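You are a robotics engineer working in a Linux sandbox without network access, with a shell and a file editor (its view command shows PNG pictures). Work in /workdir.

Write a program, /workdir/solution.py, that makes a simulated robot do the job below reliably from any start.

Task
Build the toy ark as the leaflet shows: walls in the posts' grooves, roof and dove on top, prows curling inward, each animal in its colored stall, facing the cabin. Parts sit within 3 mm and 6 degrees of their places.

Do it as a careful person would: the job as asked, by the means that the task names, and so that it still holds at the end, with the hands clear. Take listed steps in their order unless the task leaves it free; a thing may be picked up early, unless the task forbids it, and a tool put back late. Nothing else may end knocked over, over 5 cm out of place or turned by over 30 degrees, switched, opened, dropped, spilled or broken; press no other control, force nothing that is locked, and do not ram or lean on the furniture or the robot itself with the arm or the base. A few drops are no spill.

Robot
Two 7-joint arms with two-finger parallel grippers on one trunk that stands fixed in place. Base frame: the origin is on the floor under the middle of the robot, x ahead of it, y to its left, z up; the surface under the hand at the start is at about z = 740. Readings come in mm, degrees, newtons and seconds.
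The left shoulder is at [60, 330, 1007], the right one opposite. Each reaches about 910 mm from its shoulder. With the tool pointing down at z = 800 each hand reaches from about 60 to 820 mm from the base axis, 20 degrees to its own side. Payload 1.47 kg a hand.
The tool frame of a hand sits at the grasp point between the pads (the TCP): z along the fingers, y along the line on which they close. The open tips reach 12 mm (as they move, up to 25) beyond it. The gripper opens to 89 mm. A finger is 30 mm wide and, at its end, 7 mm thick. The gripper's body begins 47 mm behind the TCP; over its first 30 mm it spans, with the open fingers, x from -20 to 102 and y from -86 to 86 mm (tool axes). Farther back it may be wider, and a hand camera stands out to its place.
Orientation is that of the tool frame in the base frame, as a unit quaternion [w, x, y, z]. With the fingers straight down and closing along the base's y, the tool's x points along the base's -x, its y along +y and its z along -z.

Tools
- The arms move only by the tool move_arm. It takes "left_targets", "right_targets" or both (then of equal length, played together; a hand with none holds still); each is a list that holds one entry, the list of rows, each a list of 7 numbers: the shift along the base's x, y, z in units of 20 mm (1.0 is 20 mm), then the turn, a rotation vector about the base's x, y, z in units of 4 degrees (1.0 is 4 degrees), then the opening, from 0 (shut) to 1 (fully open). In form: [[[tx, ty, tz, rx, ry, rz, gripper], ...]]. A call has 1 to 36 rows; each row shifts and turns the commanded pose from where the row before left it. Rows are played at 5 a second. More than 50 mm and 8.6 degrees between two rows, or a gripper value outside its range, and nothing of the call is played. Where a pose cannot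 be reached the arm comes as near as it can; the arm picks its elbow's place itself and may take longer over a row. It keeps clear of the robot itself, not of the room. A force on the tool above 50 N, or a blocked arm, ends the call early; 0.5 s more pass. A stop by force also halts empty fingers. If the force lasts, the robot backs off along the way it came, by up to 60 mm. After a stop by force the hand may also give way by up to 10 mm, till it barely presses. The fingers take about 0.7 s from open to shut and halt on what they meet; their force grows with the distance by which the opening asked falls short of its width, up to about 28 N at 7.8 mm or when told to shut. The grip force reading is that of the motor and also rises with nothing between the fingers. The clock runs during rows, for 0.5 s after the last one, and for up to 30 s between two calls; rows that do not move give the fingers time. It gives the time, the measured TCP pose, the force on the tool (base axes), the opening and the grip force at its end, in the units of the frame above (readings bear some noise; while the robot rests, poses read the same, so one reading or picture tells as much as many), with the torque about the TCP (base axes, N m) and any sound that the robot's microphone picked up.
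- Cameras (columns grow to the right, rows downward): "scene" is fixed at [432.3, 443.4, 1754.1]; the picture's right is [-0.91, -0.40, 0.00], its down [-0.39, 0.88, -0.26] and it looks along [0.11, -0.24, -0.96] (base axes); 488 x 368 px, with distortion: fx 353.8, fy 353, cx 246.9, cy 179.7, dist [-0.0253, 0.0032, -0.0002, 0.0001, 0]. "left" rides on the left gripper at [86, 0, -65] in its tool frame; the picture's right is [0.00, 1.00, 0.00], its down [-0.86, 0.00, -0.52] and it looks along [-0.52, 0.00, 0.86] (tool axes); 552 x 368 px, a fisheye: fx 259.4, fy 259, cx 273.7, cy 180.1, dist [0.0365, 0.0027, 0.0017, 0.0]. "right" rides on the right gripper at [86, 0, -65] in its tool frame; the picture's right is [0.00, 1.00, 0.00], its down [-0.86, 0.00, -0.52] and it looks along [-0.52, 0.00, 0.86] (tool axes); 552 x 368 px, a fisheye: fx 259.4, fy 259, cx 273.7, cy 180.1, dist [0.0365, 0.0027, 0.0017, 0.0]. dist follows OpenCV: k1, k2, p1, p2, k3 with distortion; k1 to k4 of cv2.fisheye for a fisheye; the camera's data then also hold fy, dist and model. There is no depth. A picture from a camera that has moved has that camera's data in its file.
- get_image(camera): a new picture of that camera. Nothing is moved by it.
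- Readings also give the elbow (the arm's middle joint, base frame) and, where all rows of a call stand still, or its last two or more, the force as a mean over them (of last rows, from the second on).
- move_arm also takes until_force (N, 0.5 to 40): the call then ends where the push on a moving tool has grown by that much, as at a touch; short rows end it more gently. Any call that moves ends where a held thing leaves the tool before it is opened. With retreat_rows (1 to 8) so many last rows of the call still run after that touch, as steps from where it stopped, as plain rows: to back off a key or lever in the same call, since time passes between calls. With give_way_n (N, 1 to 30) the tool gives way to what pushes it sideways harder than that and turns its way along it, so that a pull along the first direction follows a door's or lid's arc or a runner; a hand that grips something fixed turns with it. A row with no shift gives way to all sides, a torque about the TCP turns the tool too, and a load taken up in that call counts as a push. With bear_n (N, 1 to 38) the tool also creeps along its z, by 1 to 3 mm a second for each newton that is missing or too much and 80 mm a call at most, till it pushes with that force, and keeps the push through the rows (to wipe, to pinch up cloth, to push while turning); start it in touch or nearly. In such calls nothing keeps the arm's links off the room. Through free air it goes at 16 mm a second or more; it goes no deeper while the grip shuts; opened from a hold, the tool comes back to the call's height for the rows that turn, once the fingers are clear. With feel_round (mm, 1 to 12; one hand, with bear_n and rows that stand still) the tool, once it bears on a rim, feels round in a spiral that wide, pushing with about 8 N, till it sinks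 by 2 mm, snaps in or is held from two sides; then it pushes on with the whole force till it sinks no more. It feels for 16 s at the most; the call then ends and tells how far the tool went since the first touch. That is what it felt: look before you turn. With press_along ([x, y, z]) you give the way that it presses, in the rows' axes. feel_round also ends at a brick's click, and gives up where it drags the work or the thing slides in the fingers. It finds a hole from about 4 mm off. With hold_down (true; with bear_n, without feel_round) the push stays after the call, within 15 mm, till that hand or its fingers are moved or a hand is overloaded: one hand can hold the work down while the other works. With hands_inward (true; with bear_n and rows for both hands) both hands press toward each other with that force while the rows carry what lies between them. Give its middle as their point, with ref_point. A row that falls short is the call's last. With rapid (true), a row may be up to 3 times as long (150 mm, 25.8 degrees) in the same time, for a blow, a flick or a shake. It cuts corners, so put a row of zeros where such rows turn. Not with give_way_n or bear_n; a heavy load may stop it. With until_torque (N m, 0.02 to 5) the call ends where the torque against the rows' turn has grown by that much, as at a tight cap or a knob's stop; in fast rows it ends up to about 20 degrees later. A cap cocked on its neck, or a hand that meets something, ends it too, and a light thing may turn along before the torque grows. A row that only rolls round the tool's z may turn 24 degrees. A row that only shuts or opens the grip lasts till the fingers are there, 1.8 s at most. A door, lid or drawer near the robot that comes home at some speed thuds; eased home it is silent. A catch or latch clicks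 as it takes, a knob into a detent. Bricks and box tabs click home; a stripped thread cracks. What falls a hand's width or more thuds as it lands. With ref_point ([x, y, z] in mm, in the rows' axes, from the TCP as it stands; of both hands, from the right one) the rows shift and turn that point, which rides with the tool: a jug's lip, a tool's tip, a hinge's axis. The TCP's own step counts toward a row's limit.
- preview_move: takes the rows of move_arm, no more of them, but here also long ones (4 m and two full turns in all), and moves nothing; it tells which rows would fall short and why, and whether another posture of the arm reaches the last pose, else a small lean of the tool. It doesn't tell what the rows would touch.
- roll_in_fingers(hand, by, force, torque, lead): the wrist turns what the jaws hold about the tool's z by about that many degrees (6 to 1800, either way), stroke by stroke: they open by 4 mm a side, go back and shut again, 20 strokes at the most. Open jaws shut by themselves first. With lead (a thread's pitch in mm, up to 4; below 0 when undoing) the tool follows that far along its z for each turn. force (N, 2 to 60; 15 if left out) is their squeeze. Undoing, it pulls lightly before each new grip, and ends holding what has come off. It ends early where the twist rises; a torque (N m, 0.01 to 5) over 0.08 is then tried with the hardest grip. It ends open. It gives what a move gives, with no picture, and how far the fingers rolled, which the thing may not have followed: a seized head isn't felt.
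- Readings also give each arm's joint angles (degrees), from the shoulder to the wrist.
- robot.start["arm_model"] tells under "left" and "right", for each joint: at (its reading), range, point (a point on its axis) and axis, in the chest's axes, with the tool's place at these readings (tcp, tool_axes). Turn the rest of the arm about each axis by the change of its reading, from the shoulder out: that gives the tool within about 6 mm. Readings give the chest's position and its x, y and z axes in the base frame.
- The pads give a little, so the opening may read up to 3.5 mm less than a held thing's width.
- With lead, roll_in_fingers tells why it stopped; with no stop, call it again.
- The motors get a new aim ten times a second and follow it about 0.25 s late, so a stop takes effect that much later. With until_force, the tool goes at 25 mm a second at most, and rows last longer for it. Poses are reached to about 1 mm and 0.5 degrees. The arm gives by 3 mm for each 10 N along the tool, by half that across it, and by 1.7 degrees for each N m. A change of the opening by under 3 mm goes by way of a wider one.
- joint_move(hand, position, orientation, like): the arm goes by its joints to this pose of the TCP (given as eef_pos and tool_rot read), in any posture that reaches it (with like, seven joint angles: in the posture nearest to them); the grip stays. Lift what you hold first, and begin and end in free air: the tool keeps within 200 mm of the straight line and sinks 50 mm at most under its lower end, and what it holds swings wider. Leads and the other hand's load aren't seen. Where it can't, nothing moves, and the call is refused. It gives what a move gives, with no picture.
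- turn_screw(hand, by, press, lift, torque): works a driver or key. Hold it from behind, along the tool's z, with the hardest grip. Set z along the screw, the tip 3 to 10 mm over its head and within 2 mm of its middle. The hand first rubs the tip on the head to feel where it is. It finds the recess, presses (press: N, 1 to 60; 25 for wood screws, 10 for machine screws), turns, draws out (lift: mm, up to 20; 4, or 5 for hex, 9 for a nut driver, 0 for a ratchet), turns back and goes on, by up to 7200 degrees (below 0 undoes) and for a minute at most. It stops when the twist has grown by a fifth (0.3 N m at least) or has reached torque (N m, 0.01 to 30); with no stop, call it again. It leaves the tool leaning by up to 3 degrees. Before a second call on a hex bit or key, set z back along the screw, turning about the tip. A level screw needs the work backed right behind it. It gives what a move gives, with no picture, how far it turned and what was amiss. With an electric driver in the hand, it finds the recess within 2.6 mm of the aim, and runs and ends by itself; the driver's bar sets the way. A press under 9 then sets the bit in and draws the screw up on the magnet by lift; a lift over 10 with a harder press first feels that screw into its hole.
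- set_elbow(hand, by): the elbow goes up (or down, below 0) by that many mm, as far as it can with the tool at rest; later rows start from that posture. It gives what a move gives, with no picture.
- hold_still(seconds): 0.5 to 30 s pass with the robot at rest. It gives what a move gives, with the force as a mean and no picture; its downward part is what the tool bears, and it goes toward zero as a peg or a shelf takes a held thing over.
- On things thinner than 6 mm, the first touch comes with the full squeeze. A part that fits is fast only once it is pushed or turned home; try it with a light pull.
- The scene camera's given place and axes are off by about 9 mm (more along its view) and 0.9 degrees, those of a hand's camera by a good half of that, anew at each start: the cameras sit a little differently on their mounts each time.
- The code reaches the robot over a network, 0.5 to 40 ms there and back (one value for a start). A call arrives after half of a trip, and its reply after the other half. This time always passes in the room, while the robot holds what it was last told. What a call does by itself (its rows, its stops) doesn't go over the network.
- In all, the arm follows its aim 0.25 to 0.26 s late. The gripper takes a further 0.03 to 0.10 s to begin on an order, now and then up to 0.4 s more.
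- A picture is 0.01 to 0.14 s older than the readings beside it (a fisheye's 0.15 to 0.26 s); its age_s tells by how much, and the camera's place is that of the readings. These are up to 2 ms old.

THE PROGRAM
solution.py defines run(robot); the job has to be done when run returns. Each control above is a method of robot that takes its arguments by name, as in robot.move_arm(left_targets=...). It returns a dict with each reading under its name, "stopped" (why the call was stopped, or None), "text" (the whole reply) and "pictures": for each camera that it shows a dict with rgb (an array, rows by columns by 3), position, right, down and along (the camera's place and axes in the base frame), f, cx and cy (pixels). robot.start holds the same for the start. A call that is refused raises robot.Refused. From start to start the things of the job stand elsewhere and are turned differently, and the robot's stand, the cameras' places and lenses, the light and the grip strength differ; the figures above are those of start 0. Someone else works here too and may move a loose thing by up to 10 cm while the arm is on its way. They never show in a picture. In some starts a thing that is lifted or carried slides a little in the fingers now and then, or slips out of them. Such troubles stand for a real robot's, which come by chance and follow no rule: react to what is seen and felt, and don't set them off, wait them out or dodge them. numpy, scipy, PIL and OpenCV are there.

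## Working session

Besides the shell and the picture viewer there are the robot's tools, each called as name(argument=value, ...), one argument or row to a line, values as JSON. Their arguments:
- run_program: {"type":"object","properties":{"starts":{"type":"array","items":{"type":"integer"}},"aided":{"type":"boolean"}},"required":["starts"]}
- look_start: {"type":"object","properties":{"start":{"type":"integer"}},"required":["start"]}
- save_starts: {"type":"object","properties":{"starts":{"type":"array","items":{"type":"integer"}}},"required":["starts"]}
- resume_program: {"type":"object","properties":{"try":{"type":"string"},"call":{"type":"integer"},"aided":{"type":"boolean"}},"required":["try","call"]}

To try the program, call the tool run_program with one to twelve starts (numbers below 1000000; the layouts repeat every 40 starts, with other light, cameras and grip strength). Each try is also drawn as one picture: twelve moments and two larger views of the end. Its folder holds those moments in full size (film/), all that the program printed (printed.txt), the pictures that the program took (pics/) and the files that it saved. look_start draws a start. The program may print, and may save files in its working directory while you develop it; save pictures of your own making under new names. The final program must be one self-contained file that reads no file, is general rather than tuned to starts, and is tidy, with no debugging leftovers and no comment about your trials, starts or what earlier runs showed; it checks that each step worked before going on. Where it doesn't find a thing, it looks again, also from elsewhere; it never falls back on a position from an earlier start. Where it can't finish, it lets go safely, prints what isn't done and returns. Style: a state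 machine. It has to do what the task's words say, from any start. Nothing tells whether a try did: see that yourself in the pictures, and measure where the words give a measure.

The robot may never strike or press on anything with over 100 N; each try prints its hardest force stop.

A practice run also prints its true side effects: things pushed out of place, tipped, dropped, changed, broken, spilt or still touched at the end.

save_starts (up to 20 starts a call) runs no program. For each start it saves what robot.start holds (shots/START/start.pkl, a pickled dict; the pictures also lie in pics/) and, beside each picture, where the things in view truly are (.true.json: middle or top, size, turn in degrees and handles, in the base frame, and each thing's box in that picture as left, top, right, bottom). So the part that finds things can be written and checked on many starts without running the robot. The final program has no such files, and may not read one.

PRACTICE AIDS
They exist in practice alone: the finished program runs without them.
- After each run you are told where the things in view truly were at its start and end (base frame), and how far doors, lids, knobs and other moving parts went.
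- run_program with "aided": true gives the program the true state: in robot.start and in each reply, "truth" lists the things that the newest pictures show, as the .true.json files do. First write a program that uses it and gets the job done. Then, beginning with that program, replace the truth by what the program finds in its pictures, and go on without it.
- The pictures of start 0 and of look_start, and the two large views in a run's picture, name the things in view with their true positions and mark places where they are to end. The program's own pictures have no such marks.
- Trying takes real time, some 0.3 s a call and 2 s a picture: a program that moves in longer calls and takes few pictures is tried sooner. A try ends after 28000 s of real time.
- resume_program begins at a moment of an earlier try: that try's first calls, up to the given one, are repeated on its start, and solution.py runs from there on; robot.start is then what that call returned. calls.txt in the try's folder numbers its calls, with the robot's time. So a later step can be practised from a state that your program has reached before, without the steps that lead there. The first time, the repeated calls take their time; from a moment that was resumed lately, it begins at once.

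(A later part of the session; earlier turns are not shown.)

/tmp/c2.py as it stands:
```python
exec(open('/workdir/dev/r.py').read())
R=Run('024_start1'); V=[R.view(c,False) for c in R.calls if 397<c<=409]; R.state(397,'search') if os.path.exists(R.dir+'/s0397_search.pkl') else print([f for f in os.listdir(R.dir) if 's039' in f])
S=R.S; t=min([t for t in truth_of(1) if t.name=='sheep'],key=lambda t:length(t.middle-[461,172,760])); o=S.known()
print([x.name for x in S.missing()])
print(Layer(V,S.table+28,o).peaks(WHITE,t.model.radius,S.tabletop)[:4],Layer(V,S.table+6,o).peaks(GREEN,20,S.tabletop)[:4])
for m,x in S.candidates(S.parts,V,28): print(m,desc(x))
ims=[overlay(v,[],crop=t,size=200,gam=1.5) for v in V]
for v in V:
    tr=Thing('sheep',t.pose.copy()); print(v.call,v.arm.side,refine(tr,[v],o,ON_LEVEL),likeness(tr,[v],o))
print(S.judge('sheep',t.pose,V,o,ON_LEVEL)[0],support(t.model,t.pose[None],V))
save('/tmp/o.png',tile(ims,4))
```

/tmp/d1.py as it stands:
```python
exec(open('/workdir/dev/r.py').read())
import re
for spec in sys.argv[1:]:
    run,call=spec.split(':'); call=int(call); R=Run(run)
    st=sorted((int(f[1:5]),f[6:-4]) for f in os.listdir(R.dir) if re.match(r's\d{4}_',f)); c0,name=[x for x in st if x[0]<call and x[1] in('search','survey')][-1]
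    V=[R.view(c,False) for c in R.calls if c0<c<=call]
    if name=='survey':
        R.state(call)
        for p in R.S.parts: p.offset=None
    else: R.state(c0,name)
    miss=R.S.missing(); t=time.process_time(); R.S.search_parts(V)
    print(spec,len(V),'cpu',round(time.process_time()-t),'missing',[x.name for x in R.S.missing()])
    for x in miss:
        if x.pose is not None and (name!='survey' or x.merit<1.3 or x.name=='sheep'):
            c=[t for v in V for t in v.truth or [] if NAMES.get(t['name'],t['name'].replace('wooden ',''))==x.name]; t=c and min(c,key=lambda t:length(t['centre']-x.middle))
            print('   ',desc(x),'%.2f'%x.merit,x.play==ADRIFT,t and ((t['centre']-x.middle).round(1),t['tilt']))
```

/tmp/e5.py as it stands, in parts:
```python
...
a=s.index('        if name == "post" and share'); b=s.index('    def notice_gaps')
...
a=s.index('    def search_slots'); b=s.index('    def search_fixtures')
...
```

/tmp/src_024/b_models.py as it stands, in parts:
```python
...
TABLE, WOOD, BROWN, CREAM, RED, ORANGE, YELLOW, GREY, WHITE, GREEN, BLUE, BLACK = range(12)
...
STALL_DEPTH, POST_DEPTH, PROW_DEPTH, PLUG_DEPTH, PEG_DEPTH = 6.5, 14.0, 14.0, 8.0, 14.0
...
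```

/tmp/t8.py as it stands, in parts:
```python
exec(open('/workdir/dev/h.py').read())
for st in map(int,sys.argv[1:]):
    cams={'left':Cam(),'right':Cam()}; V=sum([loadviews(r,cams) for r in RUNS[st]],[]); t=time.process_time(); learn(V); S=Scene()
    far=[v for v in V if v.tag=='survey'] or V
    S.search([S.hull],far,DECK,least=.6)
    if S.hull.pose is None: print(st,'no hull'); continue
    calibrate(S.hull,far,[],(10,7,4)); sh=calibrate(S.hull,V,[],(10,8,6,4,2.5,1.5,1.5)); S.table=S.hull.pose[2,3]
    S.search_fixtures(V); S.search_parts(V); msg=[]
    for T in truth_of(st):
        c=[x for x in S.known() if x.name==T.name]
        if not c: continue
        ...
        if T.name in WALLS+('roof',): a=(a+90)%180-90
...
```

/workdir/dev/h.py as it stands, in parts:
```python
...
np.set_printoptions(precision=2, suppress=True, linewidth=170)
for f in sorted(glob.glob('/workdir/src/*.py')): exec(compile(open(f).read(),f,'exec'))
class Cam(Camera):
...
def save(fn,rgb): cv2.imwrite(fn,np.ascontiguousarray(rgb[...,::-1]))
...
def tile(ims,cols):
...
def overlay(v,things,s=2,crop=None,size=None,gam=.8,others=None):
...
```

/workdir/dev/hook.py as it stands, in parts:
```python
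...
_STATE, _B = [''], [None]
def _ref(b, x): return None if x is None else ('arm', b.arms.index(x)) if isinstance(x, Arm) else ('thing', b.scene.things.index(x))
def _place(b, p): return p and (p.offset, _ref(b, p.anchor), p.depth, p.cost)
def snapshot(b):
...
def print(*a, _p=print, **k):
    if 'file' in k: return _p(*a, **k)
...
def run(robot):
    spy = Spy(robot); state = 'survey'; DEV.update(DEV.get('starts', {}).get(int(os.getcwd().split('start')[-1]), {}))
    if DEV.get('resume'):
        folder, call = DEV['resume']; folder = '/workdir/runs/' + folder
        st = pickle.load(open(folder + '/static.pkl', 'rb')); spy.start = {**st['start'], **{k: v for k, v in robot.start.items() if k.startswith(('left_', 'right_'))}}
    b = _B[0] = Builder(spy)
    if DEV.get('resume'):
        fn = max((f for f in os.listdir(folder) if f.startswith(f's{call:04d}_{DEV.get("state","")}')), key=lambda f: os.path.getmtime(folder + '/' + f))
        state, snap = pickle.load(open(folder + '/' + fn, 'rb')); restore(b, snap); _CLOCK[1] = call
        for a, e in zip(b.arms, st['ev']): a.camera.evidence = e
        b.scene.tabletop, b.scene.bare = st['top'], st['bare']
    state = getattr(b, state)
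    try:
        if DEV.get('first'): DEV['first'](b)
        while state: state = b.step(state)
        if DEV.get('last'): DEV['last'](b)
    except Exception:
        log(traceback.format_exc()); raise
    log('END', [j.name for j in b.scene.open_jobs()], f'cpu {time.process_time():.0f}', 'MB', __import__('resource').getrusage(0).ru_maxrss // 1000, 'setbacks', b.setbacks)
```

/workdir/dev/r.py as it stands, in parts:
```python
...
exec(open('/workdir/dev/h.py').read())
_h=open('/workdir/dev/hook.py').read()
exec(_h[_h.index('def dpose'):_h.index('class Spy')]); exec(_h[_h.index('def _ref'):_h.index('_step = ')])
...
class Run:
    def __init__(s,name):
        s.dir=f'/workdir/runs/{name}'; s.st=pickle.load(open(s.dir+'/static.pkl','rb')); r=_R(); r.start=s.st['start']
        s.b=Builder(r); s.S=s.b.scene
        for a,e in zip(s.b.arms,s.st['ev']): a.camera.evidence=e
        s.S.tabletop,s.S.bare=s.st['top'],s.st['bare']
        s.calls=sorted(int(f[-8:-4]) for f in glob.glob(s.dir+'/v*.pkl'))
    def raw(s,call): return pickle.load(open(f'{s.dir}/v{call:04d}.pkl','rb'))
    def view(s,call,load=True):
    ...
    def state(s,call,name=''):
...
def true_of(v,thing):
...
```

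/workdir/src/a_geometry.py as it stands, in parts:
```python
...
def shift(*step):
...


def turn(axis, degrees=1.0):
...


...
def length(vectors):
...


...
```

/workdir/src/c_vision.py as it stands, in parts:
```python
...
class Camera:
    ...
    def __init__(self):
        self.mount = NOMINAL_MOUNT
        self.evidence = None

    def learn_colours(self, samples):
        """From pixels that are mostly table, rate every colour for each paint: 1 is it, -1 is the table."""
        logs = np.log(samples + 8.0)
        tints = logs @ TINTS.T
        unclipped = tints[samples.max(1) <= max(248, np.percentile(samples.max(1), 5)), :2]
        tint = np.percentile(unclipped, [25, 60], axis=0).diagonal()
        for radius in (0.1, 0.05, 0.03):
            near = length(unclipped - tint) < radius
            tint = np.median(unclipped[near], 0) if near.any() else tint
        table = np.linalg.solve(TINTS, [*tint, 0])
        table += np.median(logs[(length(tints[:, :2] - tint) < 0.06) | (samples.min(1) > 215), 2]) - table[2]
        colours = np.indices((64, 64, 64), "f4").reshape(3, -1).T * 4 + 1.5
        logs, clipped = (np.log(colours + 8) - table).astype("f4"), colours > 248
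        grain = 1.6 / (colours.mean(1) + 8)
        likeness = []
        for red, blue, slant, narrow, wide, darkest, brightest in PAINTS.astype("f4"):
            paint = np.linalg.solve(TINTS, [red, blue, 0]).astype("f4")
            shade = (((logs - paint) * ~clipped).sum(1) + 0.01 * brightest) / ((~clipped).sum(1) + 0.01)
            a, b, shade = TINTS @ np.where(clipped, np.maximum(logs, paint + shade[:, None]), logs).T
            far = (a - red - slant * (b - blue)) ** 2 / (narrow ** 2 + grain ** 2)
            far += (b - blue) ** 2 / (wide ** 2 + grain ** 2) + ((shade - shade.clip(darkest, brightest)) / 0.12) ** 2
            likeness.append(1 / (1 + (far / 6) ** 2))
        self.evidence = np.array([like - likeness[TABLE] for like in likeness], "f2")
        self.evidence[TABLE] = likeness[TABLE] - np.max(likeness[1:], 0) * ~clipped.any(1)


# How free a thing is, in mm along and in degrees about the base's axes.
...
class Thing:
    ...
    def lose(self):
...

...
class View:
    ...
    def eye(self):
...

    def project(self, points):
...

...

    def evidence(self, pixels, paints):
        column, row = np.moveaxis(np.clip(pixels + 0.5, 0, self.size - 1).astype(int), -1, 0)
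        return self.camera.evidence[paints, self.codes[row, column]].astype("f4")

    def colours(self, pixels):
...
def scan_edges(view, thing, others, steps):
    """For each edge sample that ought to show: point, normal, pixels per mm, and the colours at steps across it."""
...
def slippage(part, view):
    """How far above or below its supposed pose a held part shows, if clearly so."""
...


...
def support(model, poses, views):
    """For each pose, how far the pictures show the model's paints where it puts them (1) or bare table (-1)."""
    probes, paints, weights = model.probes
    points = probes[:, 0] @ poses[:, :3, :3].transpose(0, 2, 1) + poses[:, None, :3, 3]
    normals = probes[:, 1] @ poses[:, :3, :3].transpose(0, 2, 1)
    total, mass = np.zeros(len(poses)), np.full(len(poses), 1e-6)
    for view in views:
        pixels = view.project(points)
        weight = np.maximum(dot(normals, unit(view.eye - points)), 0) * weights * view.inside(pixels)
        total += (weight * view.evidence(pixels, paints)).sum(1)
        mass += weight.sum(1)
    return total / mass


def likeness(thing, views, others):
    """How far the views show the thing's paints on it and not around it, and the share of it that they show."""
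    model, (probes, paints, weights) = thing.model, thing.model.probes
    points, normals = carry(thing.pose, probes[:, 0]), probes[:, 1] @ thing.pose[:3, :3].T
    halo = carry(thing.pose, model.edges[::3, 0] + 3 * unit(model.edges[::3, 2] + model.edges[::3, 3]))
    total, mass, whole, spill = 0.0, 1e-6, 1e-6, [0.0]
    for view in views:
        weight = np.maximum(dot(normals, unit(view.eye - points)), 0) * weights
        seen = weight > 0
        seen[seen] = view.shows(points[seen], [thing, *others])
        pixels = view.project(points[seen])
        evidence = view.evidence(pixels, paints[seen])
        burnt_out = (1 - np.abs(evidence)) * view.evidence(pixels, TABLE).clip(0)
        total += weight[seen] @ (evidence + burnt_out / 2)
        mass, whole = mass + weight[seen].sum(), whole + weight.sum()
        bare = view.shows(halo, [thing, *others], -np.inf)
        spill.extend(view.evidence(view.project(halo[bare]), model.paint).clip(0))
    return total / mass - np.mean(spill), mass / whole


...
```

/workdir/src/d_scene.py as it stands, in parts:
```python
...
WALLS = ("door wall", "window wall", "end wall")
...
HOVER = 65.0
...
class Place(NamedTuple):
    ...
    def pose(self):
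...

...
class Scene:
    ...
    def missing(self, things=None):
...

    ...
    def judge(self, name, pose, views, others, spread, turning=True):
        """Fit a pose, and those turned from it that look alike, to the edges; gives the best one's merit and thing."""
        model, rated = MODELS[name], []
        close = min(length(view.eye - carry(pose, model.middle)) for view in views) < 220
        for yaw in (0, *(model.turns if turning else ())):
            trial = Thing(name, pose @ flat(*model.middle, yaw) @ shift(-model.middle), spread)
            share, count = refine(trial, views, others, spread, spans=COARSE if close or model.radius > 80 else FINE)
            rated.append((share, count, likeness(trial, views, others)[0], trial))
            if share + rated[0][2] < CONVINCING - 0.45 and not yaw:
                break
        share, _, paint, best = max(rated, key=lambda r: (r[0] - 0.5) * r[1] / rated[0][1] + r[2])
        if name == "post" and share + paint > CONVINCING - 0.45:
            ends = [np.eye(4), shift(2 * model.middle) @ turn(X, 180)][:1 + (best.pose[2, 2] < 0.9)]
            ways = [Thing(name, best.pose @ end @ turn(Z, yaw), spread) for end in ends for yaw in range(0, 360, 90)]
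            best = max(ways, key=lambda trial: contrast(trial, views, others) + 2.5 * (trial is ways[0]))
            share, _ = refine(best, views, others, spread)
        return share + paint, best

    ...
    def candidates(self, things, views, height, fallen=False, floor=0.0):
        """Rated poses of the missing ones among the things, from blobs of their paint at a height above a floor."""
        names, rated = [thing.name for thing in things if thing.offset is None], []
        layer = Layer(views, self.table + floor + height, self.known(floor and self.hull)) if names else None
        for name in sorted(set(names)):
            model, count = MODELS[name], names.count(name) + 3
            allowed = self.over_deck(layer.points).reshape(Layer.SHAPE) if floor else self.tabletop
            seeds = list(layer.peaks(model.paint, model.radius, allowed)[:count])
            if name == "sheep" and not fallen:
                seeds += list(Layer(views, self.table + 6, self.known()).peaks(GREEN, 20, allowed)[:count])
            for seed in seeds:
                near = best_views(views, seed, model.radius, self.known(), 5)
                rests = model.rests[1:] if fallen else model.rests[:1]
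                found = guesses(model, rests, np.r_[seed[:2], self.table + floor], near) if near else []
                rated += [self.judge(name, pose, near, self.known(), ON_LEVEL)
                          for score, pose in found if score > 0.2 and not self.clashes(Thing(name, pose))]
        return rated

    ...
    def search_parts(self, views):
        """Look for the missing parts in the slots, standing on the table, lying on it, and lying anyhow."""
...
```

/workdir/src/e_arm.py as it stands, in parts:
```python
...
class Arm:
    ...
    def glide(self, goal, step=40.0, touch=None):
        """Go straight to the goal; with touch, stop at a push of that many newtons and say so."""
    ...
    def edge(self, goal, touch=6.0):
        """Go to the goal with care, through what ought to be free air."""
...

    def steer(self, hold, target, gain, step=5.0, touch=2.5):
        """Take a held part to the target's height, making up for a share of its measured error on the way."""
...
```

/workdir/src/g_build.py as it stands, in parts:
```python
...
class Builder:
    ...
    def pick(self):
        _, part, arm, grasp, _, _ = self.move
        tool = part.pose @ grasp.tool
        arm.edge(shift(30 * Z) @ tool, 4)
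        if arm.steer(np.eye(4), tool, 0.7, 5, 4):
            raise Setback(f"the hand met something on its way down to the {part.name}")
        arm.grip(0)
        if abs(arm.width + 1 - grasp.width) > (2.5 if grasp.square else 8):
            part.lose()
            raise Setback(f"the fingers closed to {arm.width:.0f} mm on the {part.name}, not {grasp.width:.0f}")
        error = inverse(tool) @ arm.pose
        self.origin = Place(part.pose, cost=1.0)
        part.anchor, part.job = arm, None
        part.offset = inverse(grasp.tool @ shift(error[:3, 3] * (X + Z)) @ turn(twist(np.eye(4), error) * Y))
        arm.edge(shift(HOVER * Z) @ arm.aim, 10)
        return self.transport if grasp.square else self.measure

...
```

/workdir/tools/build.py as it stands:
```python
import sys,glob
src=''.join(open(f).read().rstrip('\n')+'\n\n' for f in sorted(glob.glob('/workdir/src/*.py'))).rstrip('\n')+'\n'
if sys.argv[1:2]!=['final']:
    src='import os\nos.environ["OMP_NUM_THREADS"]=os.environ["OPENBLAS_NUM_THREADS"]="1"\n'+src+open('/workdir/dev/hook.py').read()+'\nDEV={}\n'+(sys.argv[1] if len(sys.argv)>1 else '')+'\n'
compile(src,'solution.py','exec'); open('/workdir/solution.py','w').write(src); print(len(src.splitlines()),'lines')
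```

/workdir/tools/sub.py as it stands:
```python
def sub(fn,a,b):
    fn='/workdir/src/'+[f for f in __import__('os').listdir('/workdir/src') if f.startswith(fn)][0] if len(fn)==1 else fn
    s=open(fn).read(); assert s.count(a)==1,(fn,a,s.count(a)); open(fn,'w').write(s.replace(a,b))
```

```bash
cd /workdir; cat > /tmp/e4.py <<'EOF'
exec(open('/workdir/tools/sub.py').read())
sub('c','''        pixels = view.project(points[seen])
        evidence = view.evidence(pixels, paints[seen])
        burnt_out = (1 - np.abs(evidence)) * view.evidence(pixels, TABLE).clip(0)
        total += weight[seen] @ (evidence + burnt_out / 2)
''','''        total += weight[seen] @ view.agreement(view.project(points[seen]), paints[seen])
''')
sub('c','''        total += (weight * view.evidence(pixels, paints)).sum(1)
''','''        total += (weight * view.agreement(pixels, paints)).sum(1)
''')
sub('c','''    def evidence(self, pixels, paints):
        column, row = np.moveaxis(np.clip(pixels + 0.5, 0, self.size - 1).astype(int), -1, 0)
        return self.camera.evidence[paints, self.codes[row, column]].astype("f4")
''','''    def code_at(self, pixels):
        column, row = np.moveaxis(np.clip(pixels + 0.5, 0, self.size - 1).astype(int), -1, 0)
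        return self.codes[row, column]

    def evidence(self, pixels, paints):
        return self.camera.evidence[paints, self.code_at(pixels)].astype("f4")

    def agreement(self, pixels, paints):
        """As the evidence, but a burnt-out pixel, which may be table or a light paint, gives half the benefit."""
        codes = self.code_at(pixels)
        return self.camera.evidence[paints, codes] + self.camera.burnt_out[codes] / 2
''')
sub('c','''        self.evidence[TABLE] = likeness[TABLE] - np.max(likeness[1:], 0) * ~clipped.any(1)
''','''        self.evidence[TABLE] = likeness[TABLE] - np.max(likeness[1:], 0) * ~clipped.any(1)
        self.burnt_out = likeness[TABLE] * likeness[WHITE] * clipped.any(1)
''')
sub('c','''        self.evidence = None
''','''        self.evidence = self.burnt_out = None
''')
sub('d','''            if name == "sheep" and not fallen:
''','''            seeds += [thing.last_seen for thing in things if thing.name == name and thing.offset is None
                      and thing.last_seen is not None and not (fallen or floor)]
            if name == "sheep" and not fallen:
''')
for fn in ('/workdir/dev/r.py','/workdir/dev/hook.py'):
    s=open(fn).read()
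    s=s.replace("a.camera.evidence=e","setev(a.camera,e)").replace("a.camera.evidence = e","setev(a.camera, e)")
    if 'hook' in fn: s=s.replace("def _ref(b, x)","def _ref(b, x)",1).replace("def _place(b, p)","def setev(c, e):\n    c.evidence = e; cl = (np.indices((64, 64, 64)).reshape(3, -1) * 4 + 1.5 > 248).any(0); c.burnt_out = (e[TABLE].astype('f4') * (e[WHITE].astype('f4') + e[TABLE]) * cl).clip(0, 1)\ndef _place(b, p)",1)
    open(fn,'w').write(s)
EOF
python /tmp/e4.py; python /tmp/c2.py; cat > /tmp/c3.py <<'EOF'
exec(open('/workdir/dev/r.py').read())
R=Run('024_start31'); V=[R.view(c,False) for c in R.calls if 119<c<=131]; R.state(119,'search'); S=R.S
p=S.missing()[0]; S.search_parts(V)
save('/tmp/o.png',tile([overlay(v,x,crop=p,size=260,gam=.7) for x in ([],[p]) for v in V],4))
EOF
python /tmp/c3.py
```

```text
['sheep']
[[ 405.   -120.    768.11]
 [ 505.    360.    768.11]
 [ 550.    360.    768.11]
 [ 610.    360.    768.11]] [[ 505.   -100.    746.11]]
0.30931809554281475 sheep [ 395.3  -132.5   740.11] yaw 90.3 up [ 0. -0.  1.]
1.0938565513043397 sheep [461.64 172.17 740.11] yaw 23.1 up [-0. -0.  1.]
0.5129569417235562 sheep [ 515.86 -106.46  740.1 ] yaw -118.6 up [-0. -0.  1.]
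400 left (np.float64(0.5827338129496403), 139) (np.float64(0.5810617112715187), np.float64(0.7366672629490134))
403 left (np.float64(0.6714285714285714), 140) (np.float64(0.3666589903690522), np.float64(0.6013866963657754))
406 left (np.float64(0.7051282051282052), 156) (np.float64(0.6669654092351934), np.float64(0.7459210828019739))
409 left (np.float64(0.46621621621621623), 148) (np.float64(0.5785744128281395), np.float64(0.681942497187302))
1.0943853095052298 [0.29]
```

View /tmp/o.png

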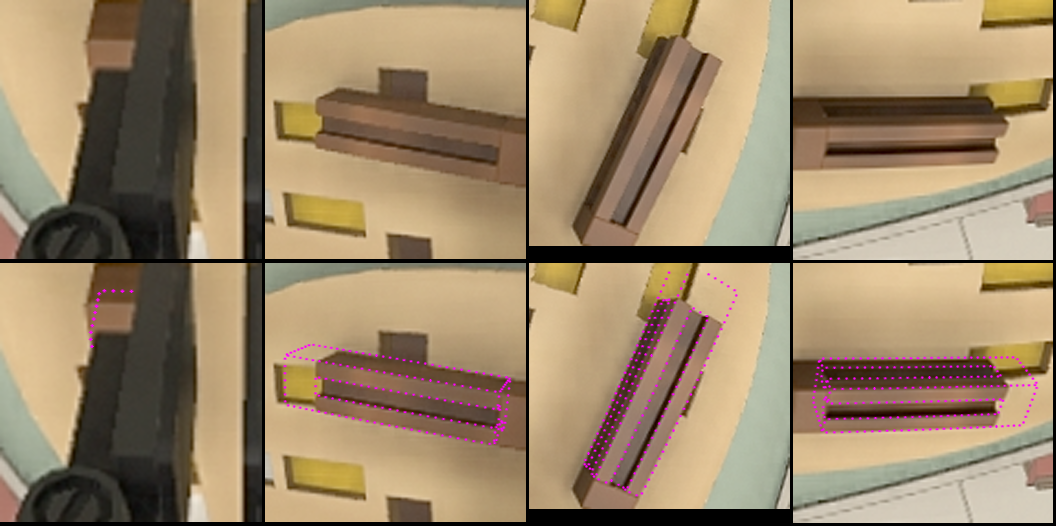

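```bash
cd /workdir; cat > /tmp/e5.py <<'EOF'
exec(open('/workdir/tools/sub.py').read())
sub('d','''            ends = [np.eye(4), shift(2 * model.middle) @ turn(X, 180)][:1 + (best.pose[2, 2] < 0.9)]
''','''            ends = [np.eye(4)] + [shift(2 * model.middle + foot * Z) @ turn(X, 180)
                                  for foot in (0, POST_DEPTH) if best.pose[2, 2] < 0.9]
''')
EOF
python /tmp/e5.py; python /tmp/d1.py 024_start31:131  024_start31:370 & python /tmp/t8.py 0 1 3 7 11 22 30 32 35 26; wait; cat /tmp/s3.py
```

```text
0 0.94 30 missing [] ['post 1.5 1'] hul0.76 lea0.39
024_start31:131 4 cpu 25 missing []
    post [736.52  10.84 803.61] yaw -9.9 up [ 0.17  0.99 -0.  ] 1.62 False (array([ 0.1, -0.2,  0.4]), 90)
024_start31:370 4 cpu 29 missing []
    post [759.62  97.4  803.61] yaw -82.7 up [-0.16 -0.99  0.  ] 1.58 False (array([0.2, 0.1, 0.4]), 90)
1 0.86 46 missing [] [] hul0.98 lea0.66 lio1.17 she1.24
3 0.95 31 missing [] [] hul0.87 lea0.46
7 0.96 33 missing [] [] hul1.07 lea0.58
11 0.96 27 missing [] [] hul0.94 lea0.59
22 0.95 34 missing [] [] hul1.05 lea0.61
30 0.92 35 missing [] ['post 0.9 89'] hul1.06 lea0.49
32 0.94 33 missing [] [] hul1.23 lea0.59
35 0.93 49 missing ['end wall'] ['end wall 76.3 0'] hul0.86 lea0.51
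26 0.96 40 missing [] [] hul0.66 lea0.50
MB 288
exec(open('/workdir/dev/r.py').read())
for name in sys.argv[1:]:
    R=Run(name); n=0; miss=0
    for c in R.calls:
        d=R.raw(c)
        if d['state'] not in('align','release'): continue
        restore(R.b,d['snap']); part=R.b.move.thing; g=R.b.move.grasp
        if part.pose is None: continue
        T=[t for t in d['truth'] or [] if NAMES.get(t['name'],t['name'].replace('wooden ',''))==part.name and length(t['centre']-part.middle)<30]
        n+=1
        if not T: miss+=1; continue
        t=min(T,key=lambda t:length(t['centre']-part.middle)); e=t['centre']-part.middle
        if t['tilt']>1 or length(e)>2.2:
            com=carry(inverse(g.tool),part.model.mass_centre); pad=carry(g.tool,[0,0,fingertip(g.width)-10])
            print(name,c,d['state'],part.name,'tilt',t['tilt'],'d',e.round(1),'pad',pad.round(0),'com',part.model.mass_centre.round(0),'lean %.0f'%np.degrees(np.arccos(-g.tool[2,2].clip(-1,1))),'w',d['w'])
    print(name,n,miss)
```

```bash
cd /workdir; cat > /tmp/s4.py <<'EOF'
exec(open('/workdir/dev/r.py').read())
def old_contrast(thing, views, others):
    profiles = np.vstack([scan_edges(view, thing, others, np.arange(-1.5, 2))[3] for view in views])
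    return np.clip(length(profiles[:, 2:] - profiles[:, :-2]).max(1) / 12 - 1, -1, 1).sum()
new_contrast=contrast; n=0
for run in sorted(glob.glob('/workdir/runs/02[34]_*')):
    R=Run(run.split('/')[-1])
    for c in R.calls:
        if R.raw(c)['state']!='align': continue
        v=R.view(c); t=R.b.move.thing
        if t.name in WALLS or t.pose is None: continue
        contrast=old_contrast; a=slippage(t,v); contrast=new_contrast; b=slippage(t,v); n+=1
        tt=true_of(v,t)
        if bool(a)!=bool(b): print(run[-11:],c,t.name,a,b,tt and (tt.middle-t.middle).round(1))
print(n)
EOF
python /tmp/s4.py & sed 's#/workdir/src/#/tmp/src_024/#' dev/h.py > /tmp/h_old.py; sed 's#/workdir/dev/h.py#/tmp/h_old.py#' /tmp/t8.py > /tmp/t8o.py; python /tmp/t8o.py 35 30; wait
```

```text
35 0.93 48 missing ['end wall'] ['post 0.3 -89', 'post 0.2 71', 'end wall 76.3 0'] hul0.86 lea0.51
30 0.92 32 missing [] [] hul1.06 lea0.49
MB 265
023_start25 623 prow -2.5 0.0 [ 0.5 -1.1 -2.1]
/023_start6 490 lion -2.0 0.0 None
/023_start8 135 giraffe 0.0 4.0 [0.7 0.3 0.7]
024_start25 295 giraffe 0.0 7.0 None
024_start39 351 dove 6.0 0.0 [ 0.4 -2.7 -1.4]
312
```

```bash
cd /workdir; cat > /tmp/e6.py <<'EOF'
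exec(open('/workdir/tools/sub.py').read())
sub('g','''        arm.edge(shift(30 * Z) @ tool, 4)
        if arm.steer(np.eye(4), tool, 0.7, 5, 4):
            raise''','''        if arm.glide(shift(30 * Z) @ tool, 5, 4) or arm.steer(np.eye(4), tool, 0.7, 5, 4):
            arm.barred.append(shift(HOVER * Z) @ tool)
            part.lose()
            raise''')
EOF
python /tmp/e6.py; python tools/build.py "DEV['until']=lambda b,n: _CLOCK[0]>1700"; cat dev/dry.py; (nohup nice python dev/dry.py $(seq 0 39) > /tmp/dry_all.txt 2>&1 &)
```

```text
2091 lines
exec(open('/workdir/dev/h.py').read())
if os.environ.get('HH'): HANDY_HULL=float(os.environ['HH'])
def fake_scene(st):
    if os.path.exists(f'/workdir/dev/scene{st}.pkl') and st not in(26,35):
        S,V=load_scene(st); S.map_table(V)
        if not S.missing(): return S
    S=Scene(); rng=np.random.default_rng(st)
    for t in truth_of(st):
        x=[x for x in S.missing() if x.name==t.name][0]; x.pose=t.pose
    door=[x for x in S.parts if x.name=='door wall'][0]; pr=[x for x in S.parts if x.name=='prow']
    S.rack.pose=shift(door.pose[0,3],door.pose[1,3]+19,740); S.rack.model=MODELS['rack']
    S.holder.pose=shift((pr[0].pose[:2,3]+pr[1].pose[:2,3])/2,740)
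    far=max([t.middle[0] for t in S.loose() if abs(t.middle[1]-S.hull.middle[1])<230]+[0])
    S.leaflet.pose=shift(max(S.hull.pose[0,3]+130,far+30),S.hull.pose[1,3],740)
    c=Layer.cells(); front=S.rack.pose[0,3]-265
    S.bare=np.minimum.reduce([c[:,0]-front,S.rack.pose[1,3]+100-c[:,1],c[:,1]-S.holder.pose[1,3]+70]).clip(0).reshape(Layer.SHAPE)
    for x in S.missing():
        while True:
            T=Thing(x.name,flat(rng.uniform(front+20,front+220),rng.uniform(S.holder.pose[1,3]-80,S.rack.pose[1,3]+40),740,rng.uniform(0,360)))
            if all(separation(T,o)>22 and length((T.middle-o.middle)[:2])>45 for o in S.known()) and (S.known()[0].model.distance(carry(inverse(S.hull.pose),T.middle[None]))>20) and all(o.model.distance(carry(inverse(o.pose),[T.pose[:3,3]+[0,0,12]]))[0]>20 for o in S.known()): break
        x.pose=T.pose
    return S
def topview(S,fn):
    im=np.dstack([(S.bare*3).clip(0,60)]*3).astype('u1'); im=cv2.resize(im,None,fx=5,fy=5,interpolation=0)
    for t in S.known():
        for p in carry(t.pose,t.model.cloud): cv2.circle(im,tuple((p[:2]-Layer.CORNER).astype(int)[::-1].tolist()),1,COLS[t.model.paint].tolist())
    save(fn,im[::-1,::-1])
def why(S,arms,job):
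    P=Planner(S,arms); print('WHY',job.name,desc(S.hull)); topview(S,'/workdir/view/a.png')
    for part in [p for p in S.loose() if p.name==job.name]:
        for seat in S.seats(job):
            st=Place(part.pose); sq=len(P.options(part,st,seat,True)[0])>0; G,c=P.options(part,st,seat,sq); a=P.rate(part,st,G); b=P.rate(part,seat,G)
            print(desc(part),'pick',np.isfinite(a).sum(1),a.min(1),'seat',np.isfinite(b).sum(1),b.min(1),'both',np.isfinite(c).sum(1),c.min(1))
            for r,k in list(zip(*np.unravel_index(np.argsort(c,None)[:4],c.shape))):
                if np.isfinite(c[r,k]):
                    for pl in (st,seat):
                        t=pl.pose@G[k].tool; J,ok=arms[r].posture([t,shift(0,0,pl.rise)@t],0); print('    ',r,c[r,k].round(1),t[:3,3],t[:3,2],J.round(0).tolist(),ok)
def dry(st,verbose=False):
    S=fake_scene(st)
    for p in S.parts: p.play=IN_SLOT if p.name in WALLS+('prow',) else ON_LEVEL
    arms=[Arm(FakeRobot(st),s) for s in('left','right')]; out=[]; t=time.process_time(); x0=S.hull.pose[0,3]; n=0
    rng=np.random.default_rng(st+int(os.environ.get('SEED',0))); FALL=os.environ.get('FALL','').split(',')
    for job in JOBS:
        fell=False
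        if job.name in FALL or FALL==['all']:
            T=[p for p in S.loose() if p.name==job.name][0]; R=T.model.rests; deck=os.environ.get('DECK'); old=T.pose
            for _ in range(3000):
                r=rng.integers(1,len(R)) if rng.random()<.3 and job.name not in WALLS else rng.integers(1,3 if job.name!='post' else 5)
                xy=carry(S.hull.pose,[rng.uniform(-170,170),rng.uniform(-55,55),DECK]) if deck else np.r_[rng.uniform(460,680),rng.uniform(-250,350),740]
                T.pose=flat(*xy,rng.uniform(0,360))@R[r]; pts=carry(T.pose,T.model.cloud)
                if deck and (abs((inverse(S.hull.pose)@np.r_[xy,1])[0])<60 and job.name!='post' or S.hull.model.distance(carry(inverse(S.hull.pose),xy[None]-3*Z))[0]>-2): continue
                if all(o.model.distance(carry(inverse(o.pose),pts+Z*.6),3).min()>(.3 if o is S.hull else 1) for o in S.known(T)): fell=True; break
            else: T.pose=old
            if fell: out.append(f'| {job.name} r{r} {xy[:2].round()}:')
        for k in range(16):
            if any(p.name in job.needs for p in S.loose()): out.append(f'SKIP:{job.name}'); break
            m=Planner(S,arms).next_move(S.ready_jobs()[0] if job in S.open_jobs() and not any(o.startswith('FAIL') for o in out) else job)
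            if os.environ.get('WHY') and (m is None or k==4 and job.name!="post"): why(S,arms,job); return
            if m is None: out.append(f'FAIL:{job.name}'); break
            T=m.thing; lean=lambda P:round(np.degrees(np.arccos(-(P@m.grasp.tool)[2,2].clip(-1,1))))
            if m.pull is not None:
                hook=(T.pose@m.grasp.tool@[0,0,25,1])[:3]-T.middle; tq=np.cross(hook,m.pull)[2]; c2=(120 if T.name=='hull' else 45)**2; e=tq/length(m.pull)
                f=(1-6/length(m.pull))/(1+e*e/c2); new=moved(T.pose,T.middle,[(*m.pull[:2]*f,np.degrees(tq*f/c2))])[0]
                out.append(f'draw-{T.name[0]}{m.arm.side[0]}{lean(T.pose)}'); T.pose=new; continue
            txt=f'{T.name[:3]}{m.arm.side[0].upper()}{lean(T.pose)}/{lean(m.place.pose)}({m.cost:.0f})'+('' if m.grasp.square else 'ROUGH')
            T.moves+=1; T.anchor=T.job=None; T.pose=m.place.pose; n+=1
            if not m.place.cost:
                S.settle()
                if verbose or fell or m.cost>6: out.append(txt)
                if T.job is job: break
                continue
            out.append('>'+txt+('@slot' if m.place.anchor else '')+('' if T.pose[2,2]>.9 else '@lie'))
        else: out.append(f'LOOP:{job.name}')
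    print(st,f'hull {x0:.0f}>{S.hull.pose[0,3]:.0f},{S.hull.pose[1,3]:.0f} n={n} {time.process_time()-t:.0f}s',' '.join(out),flush=True)
if __name__=='__main__':
    for st in map(int,sys.argv[1:]): dry(st,len(sys.argv)<4)
```

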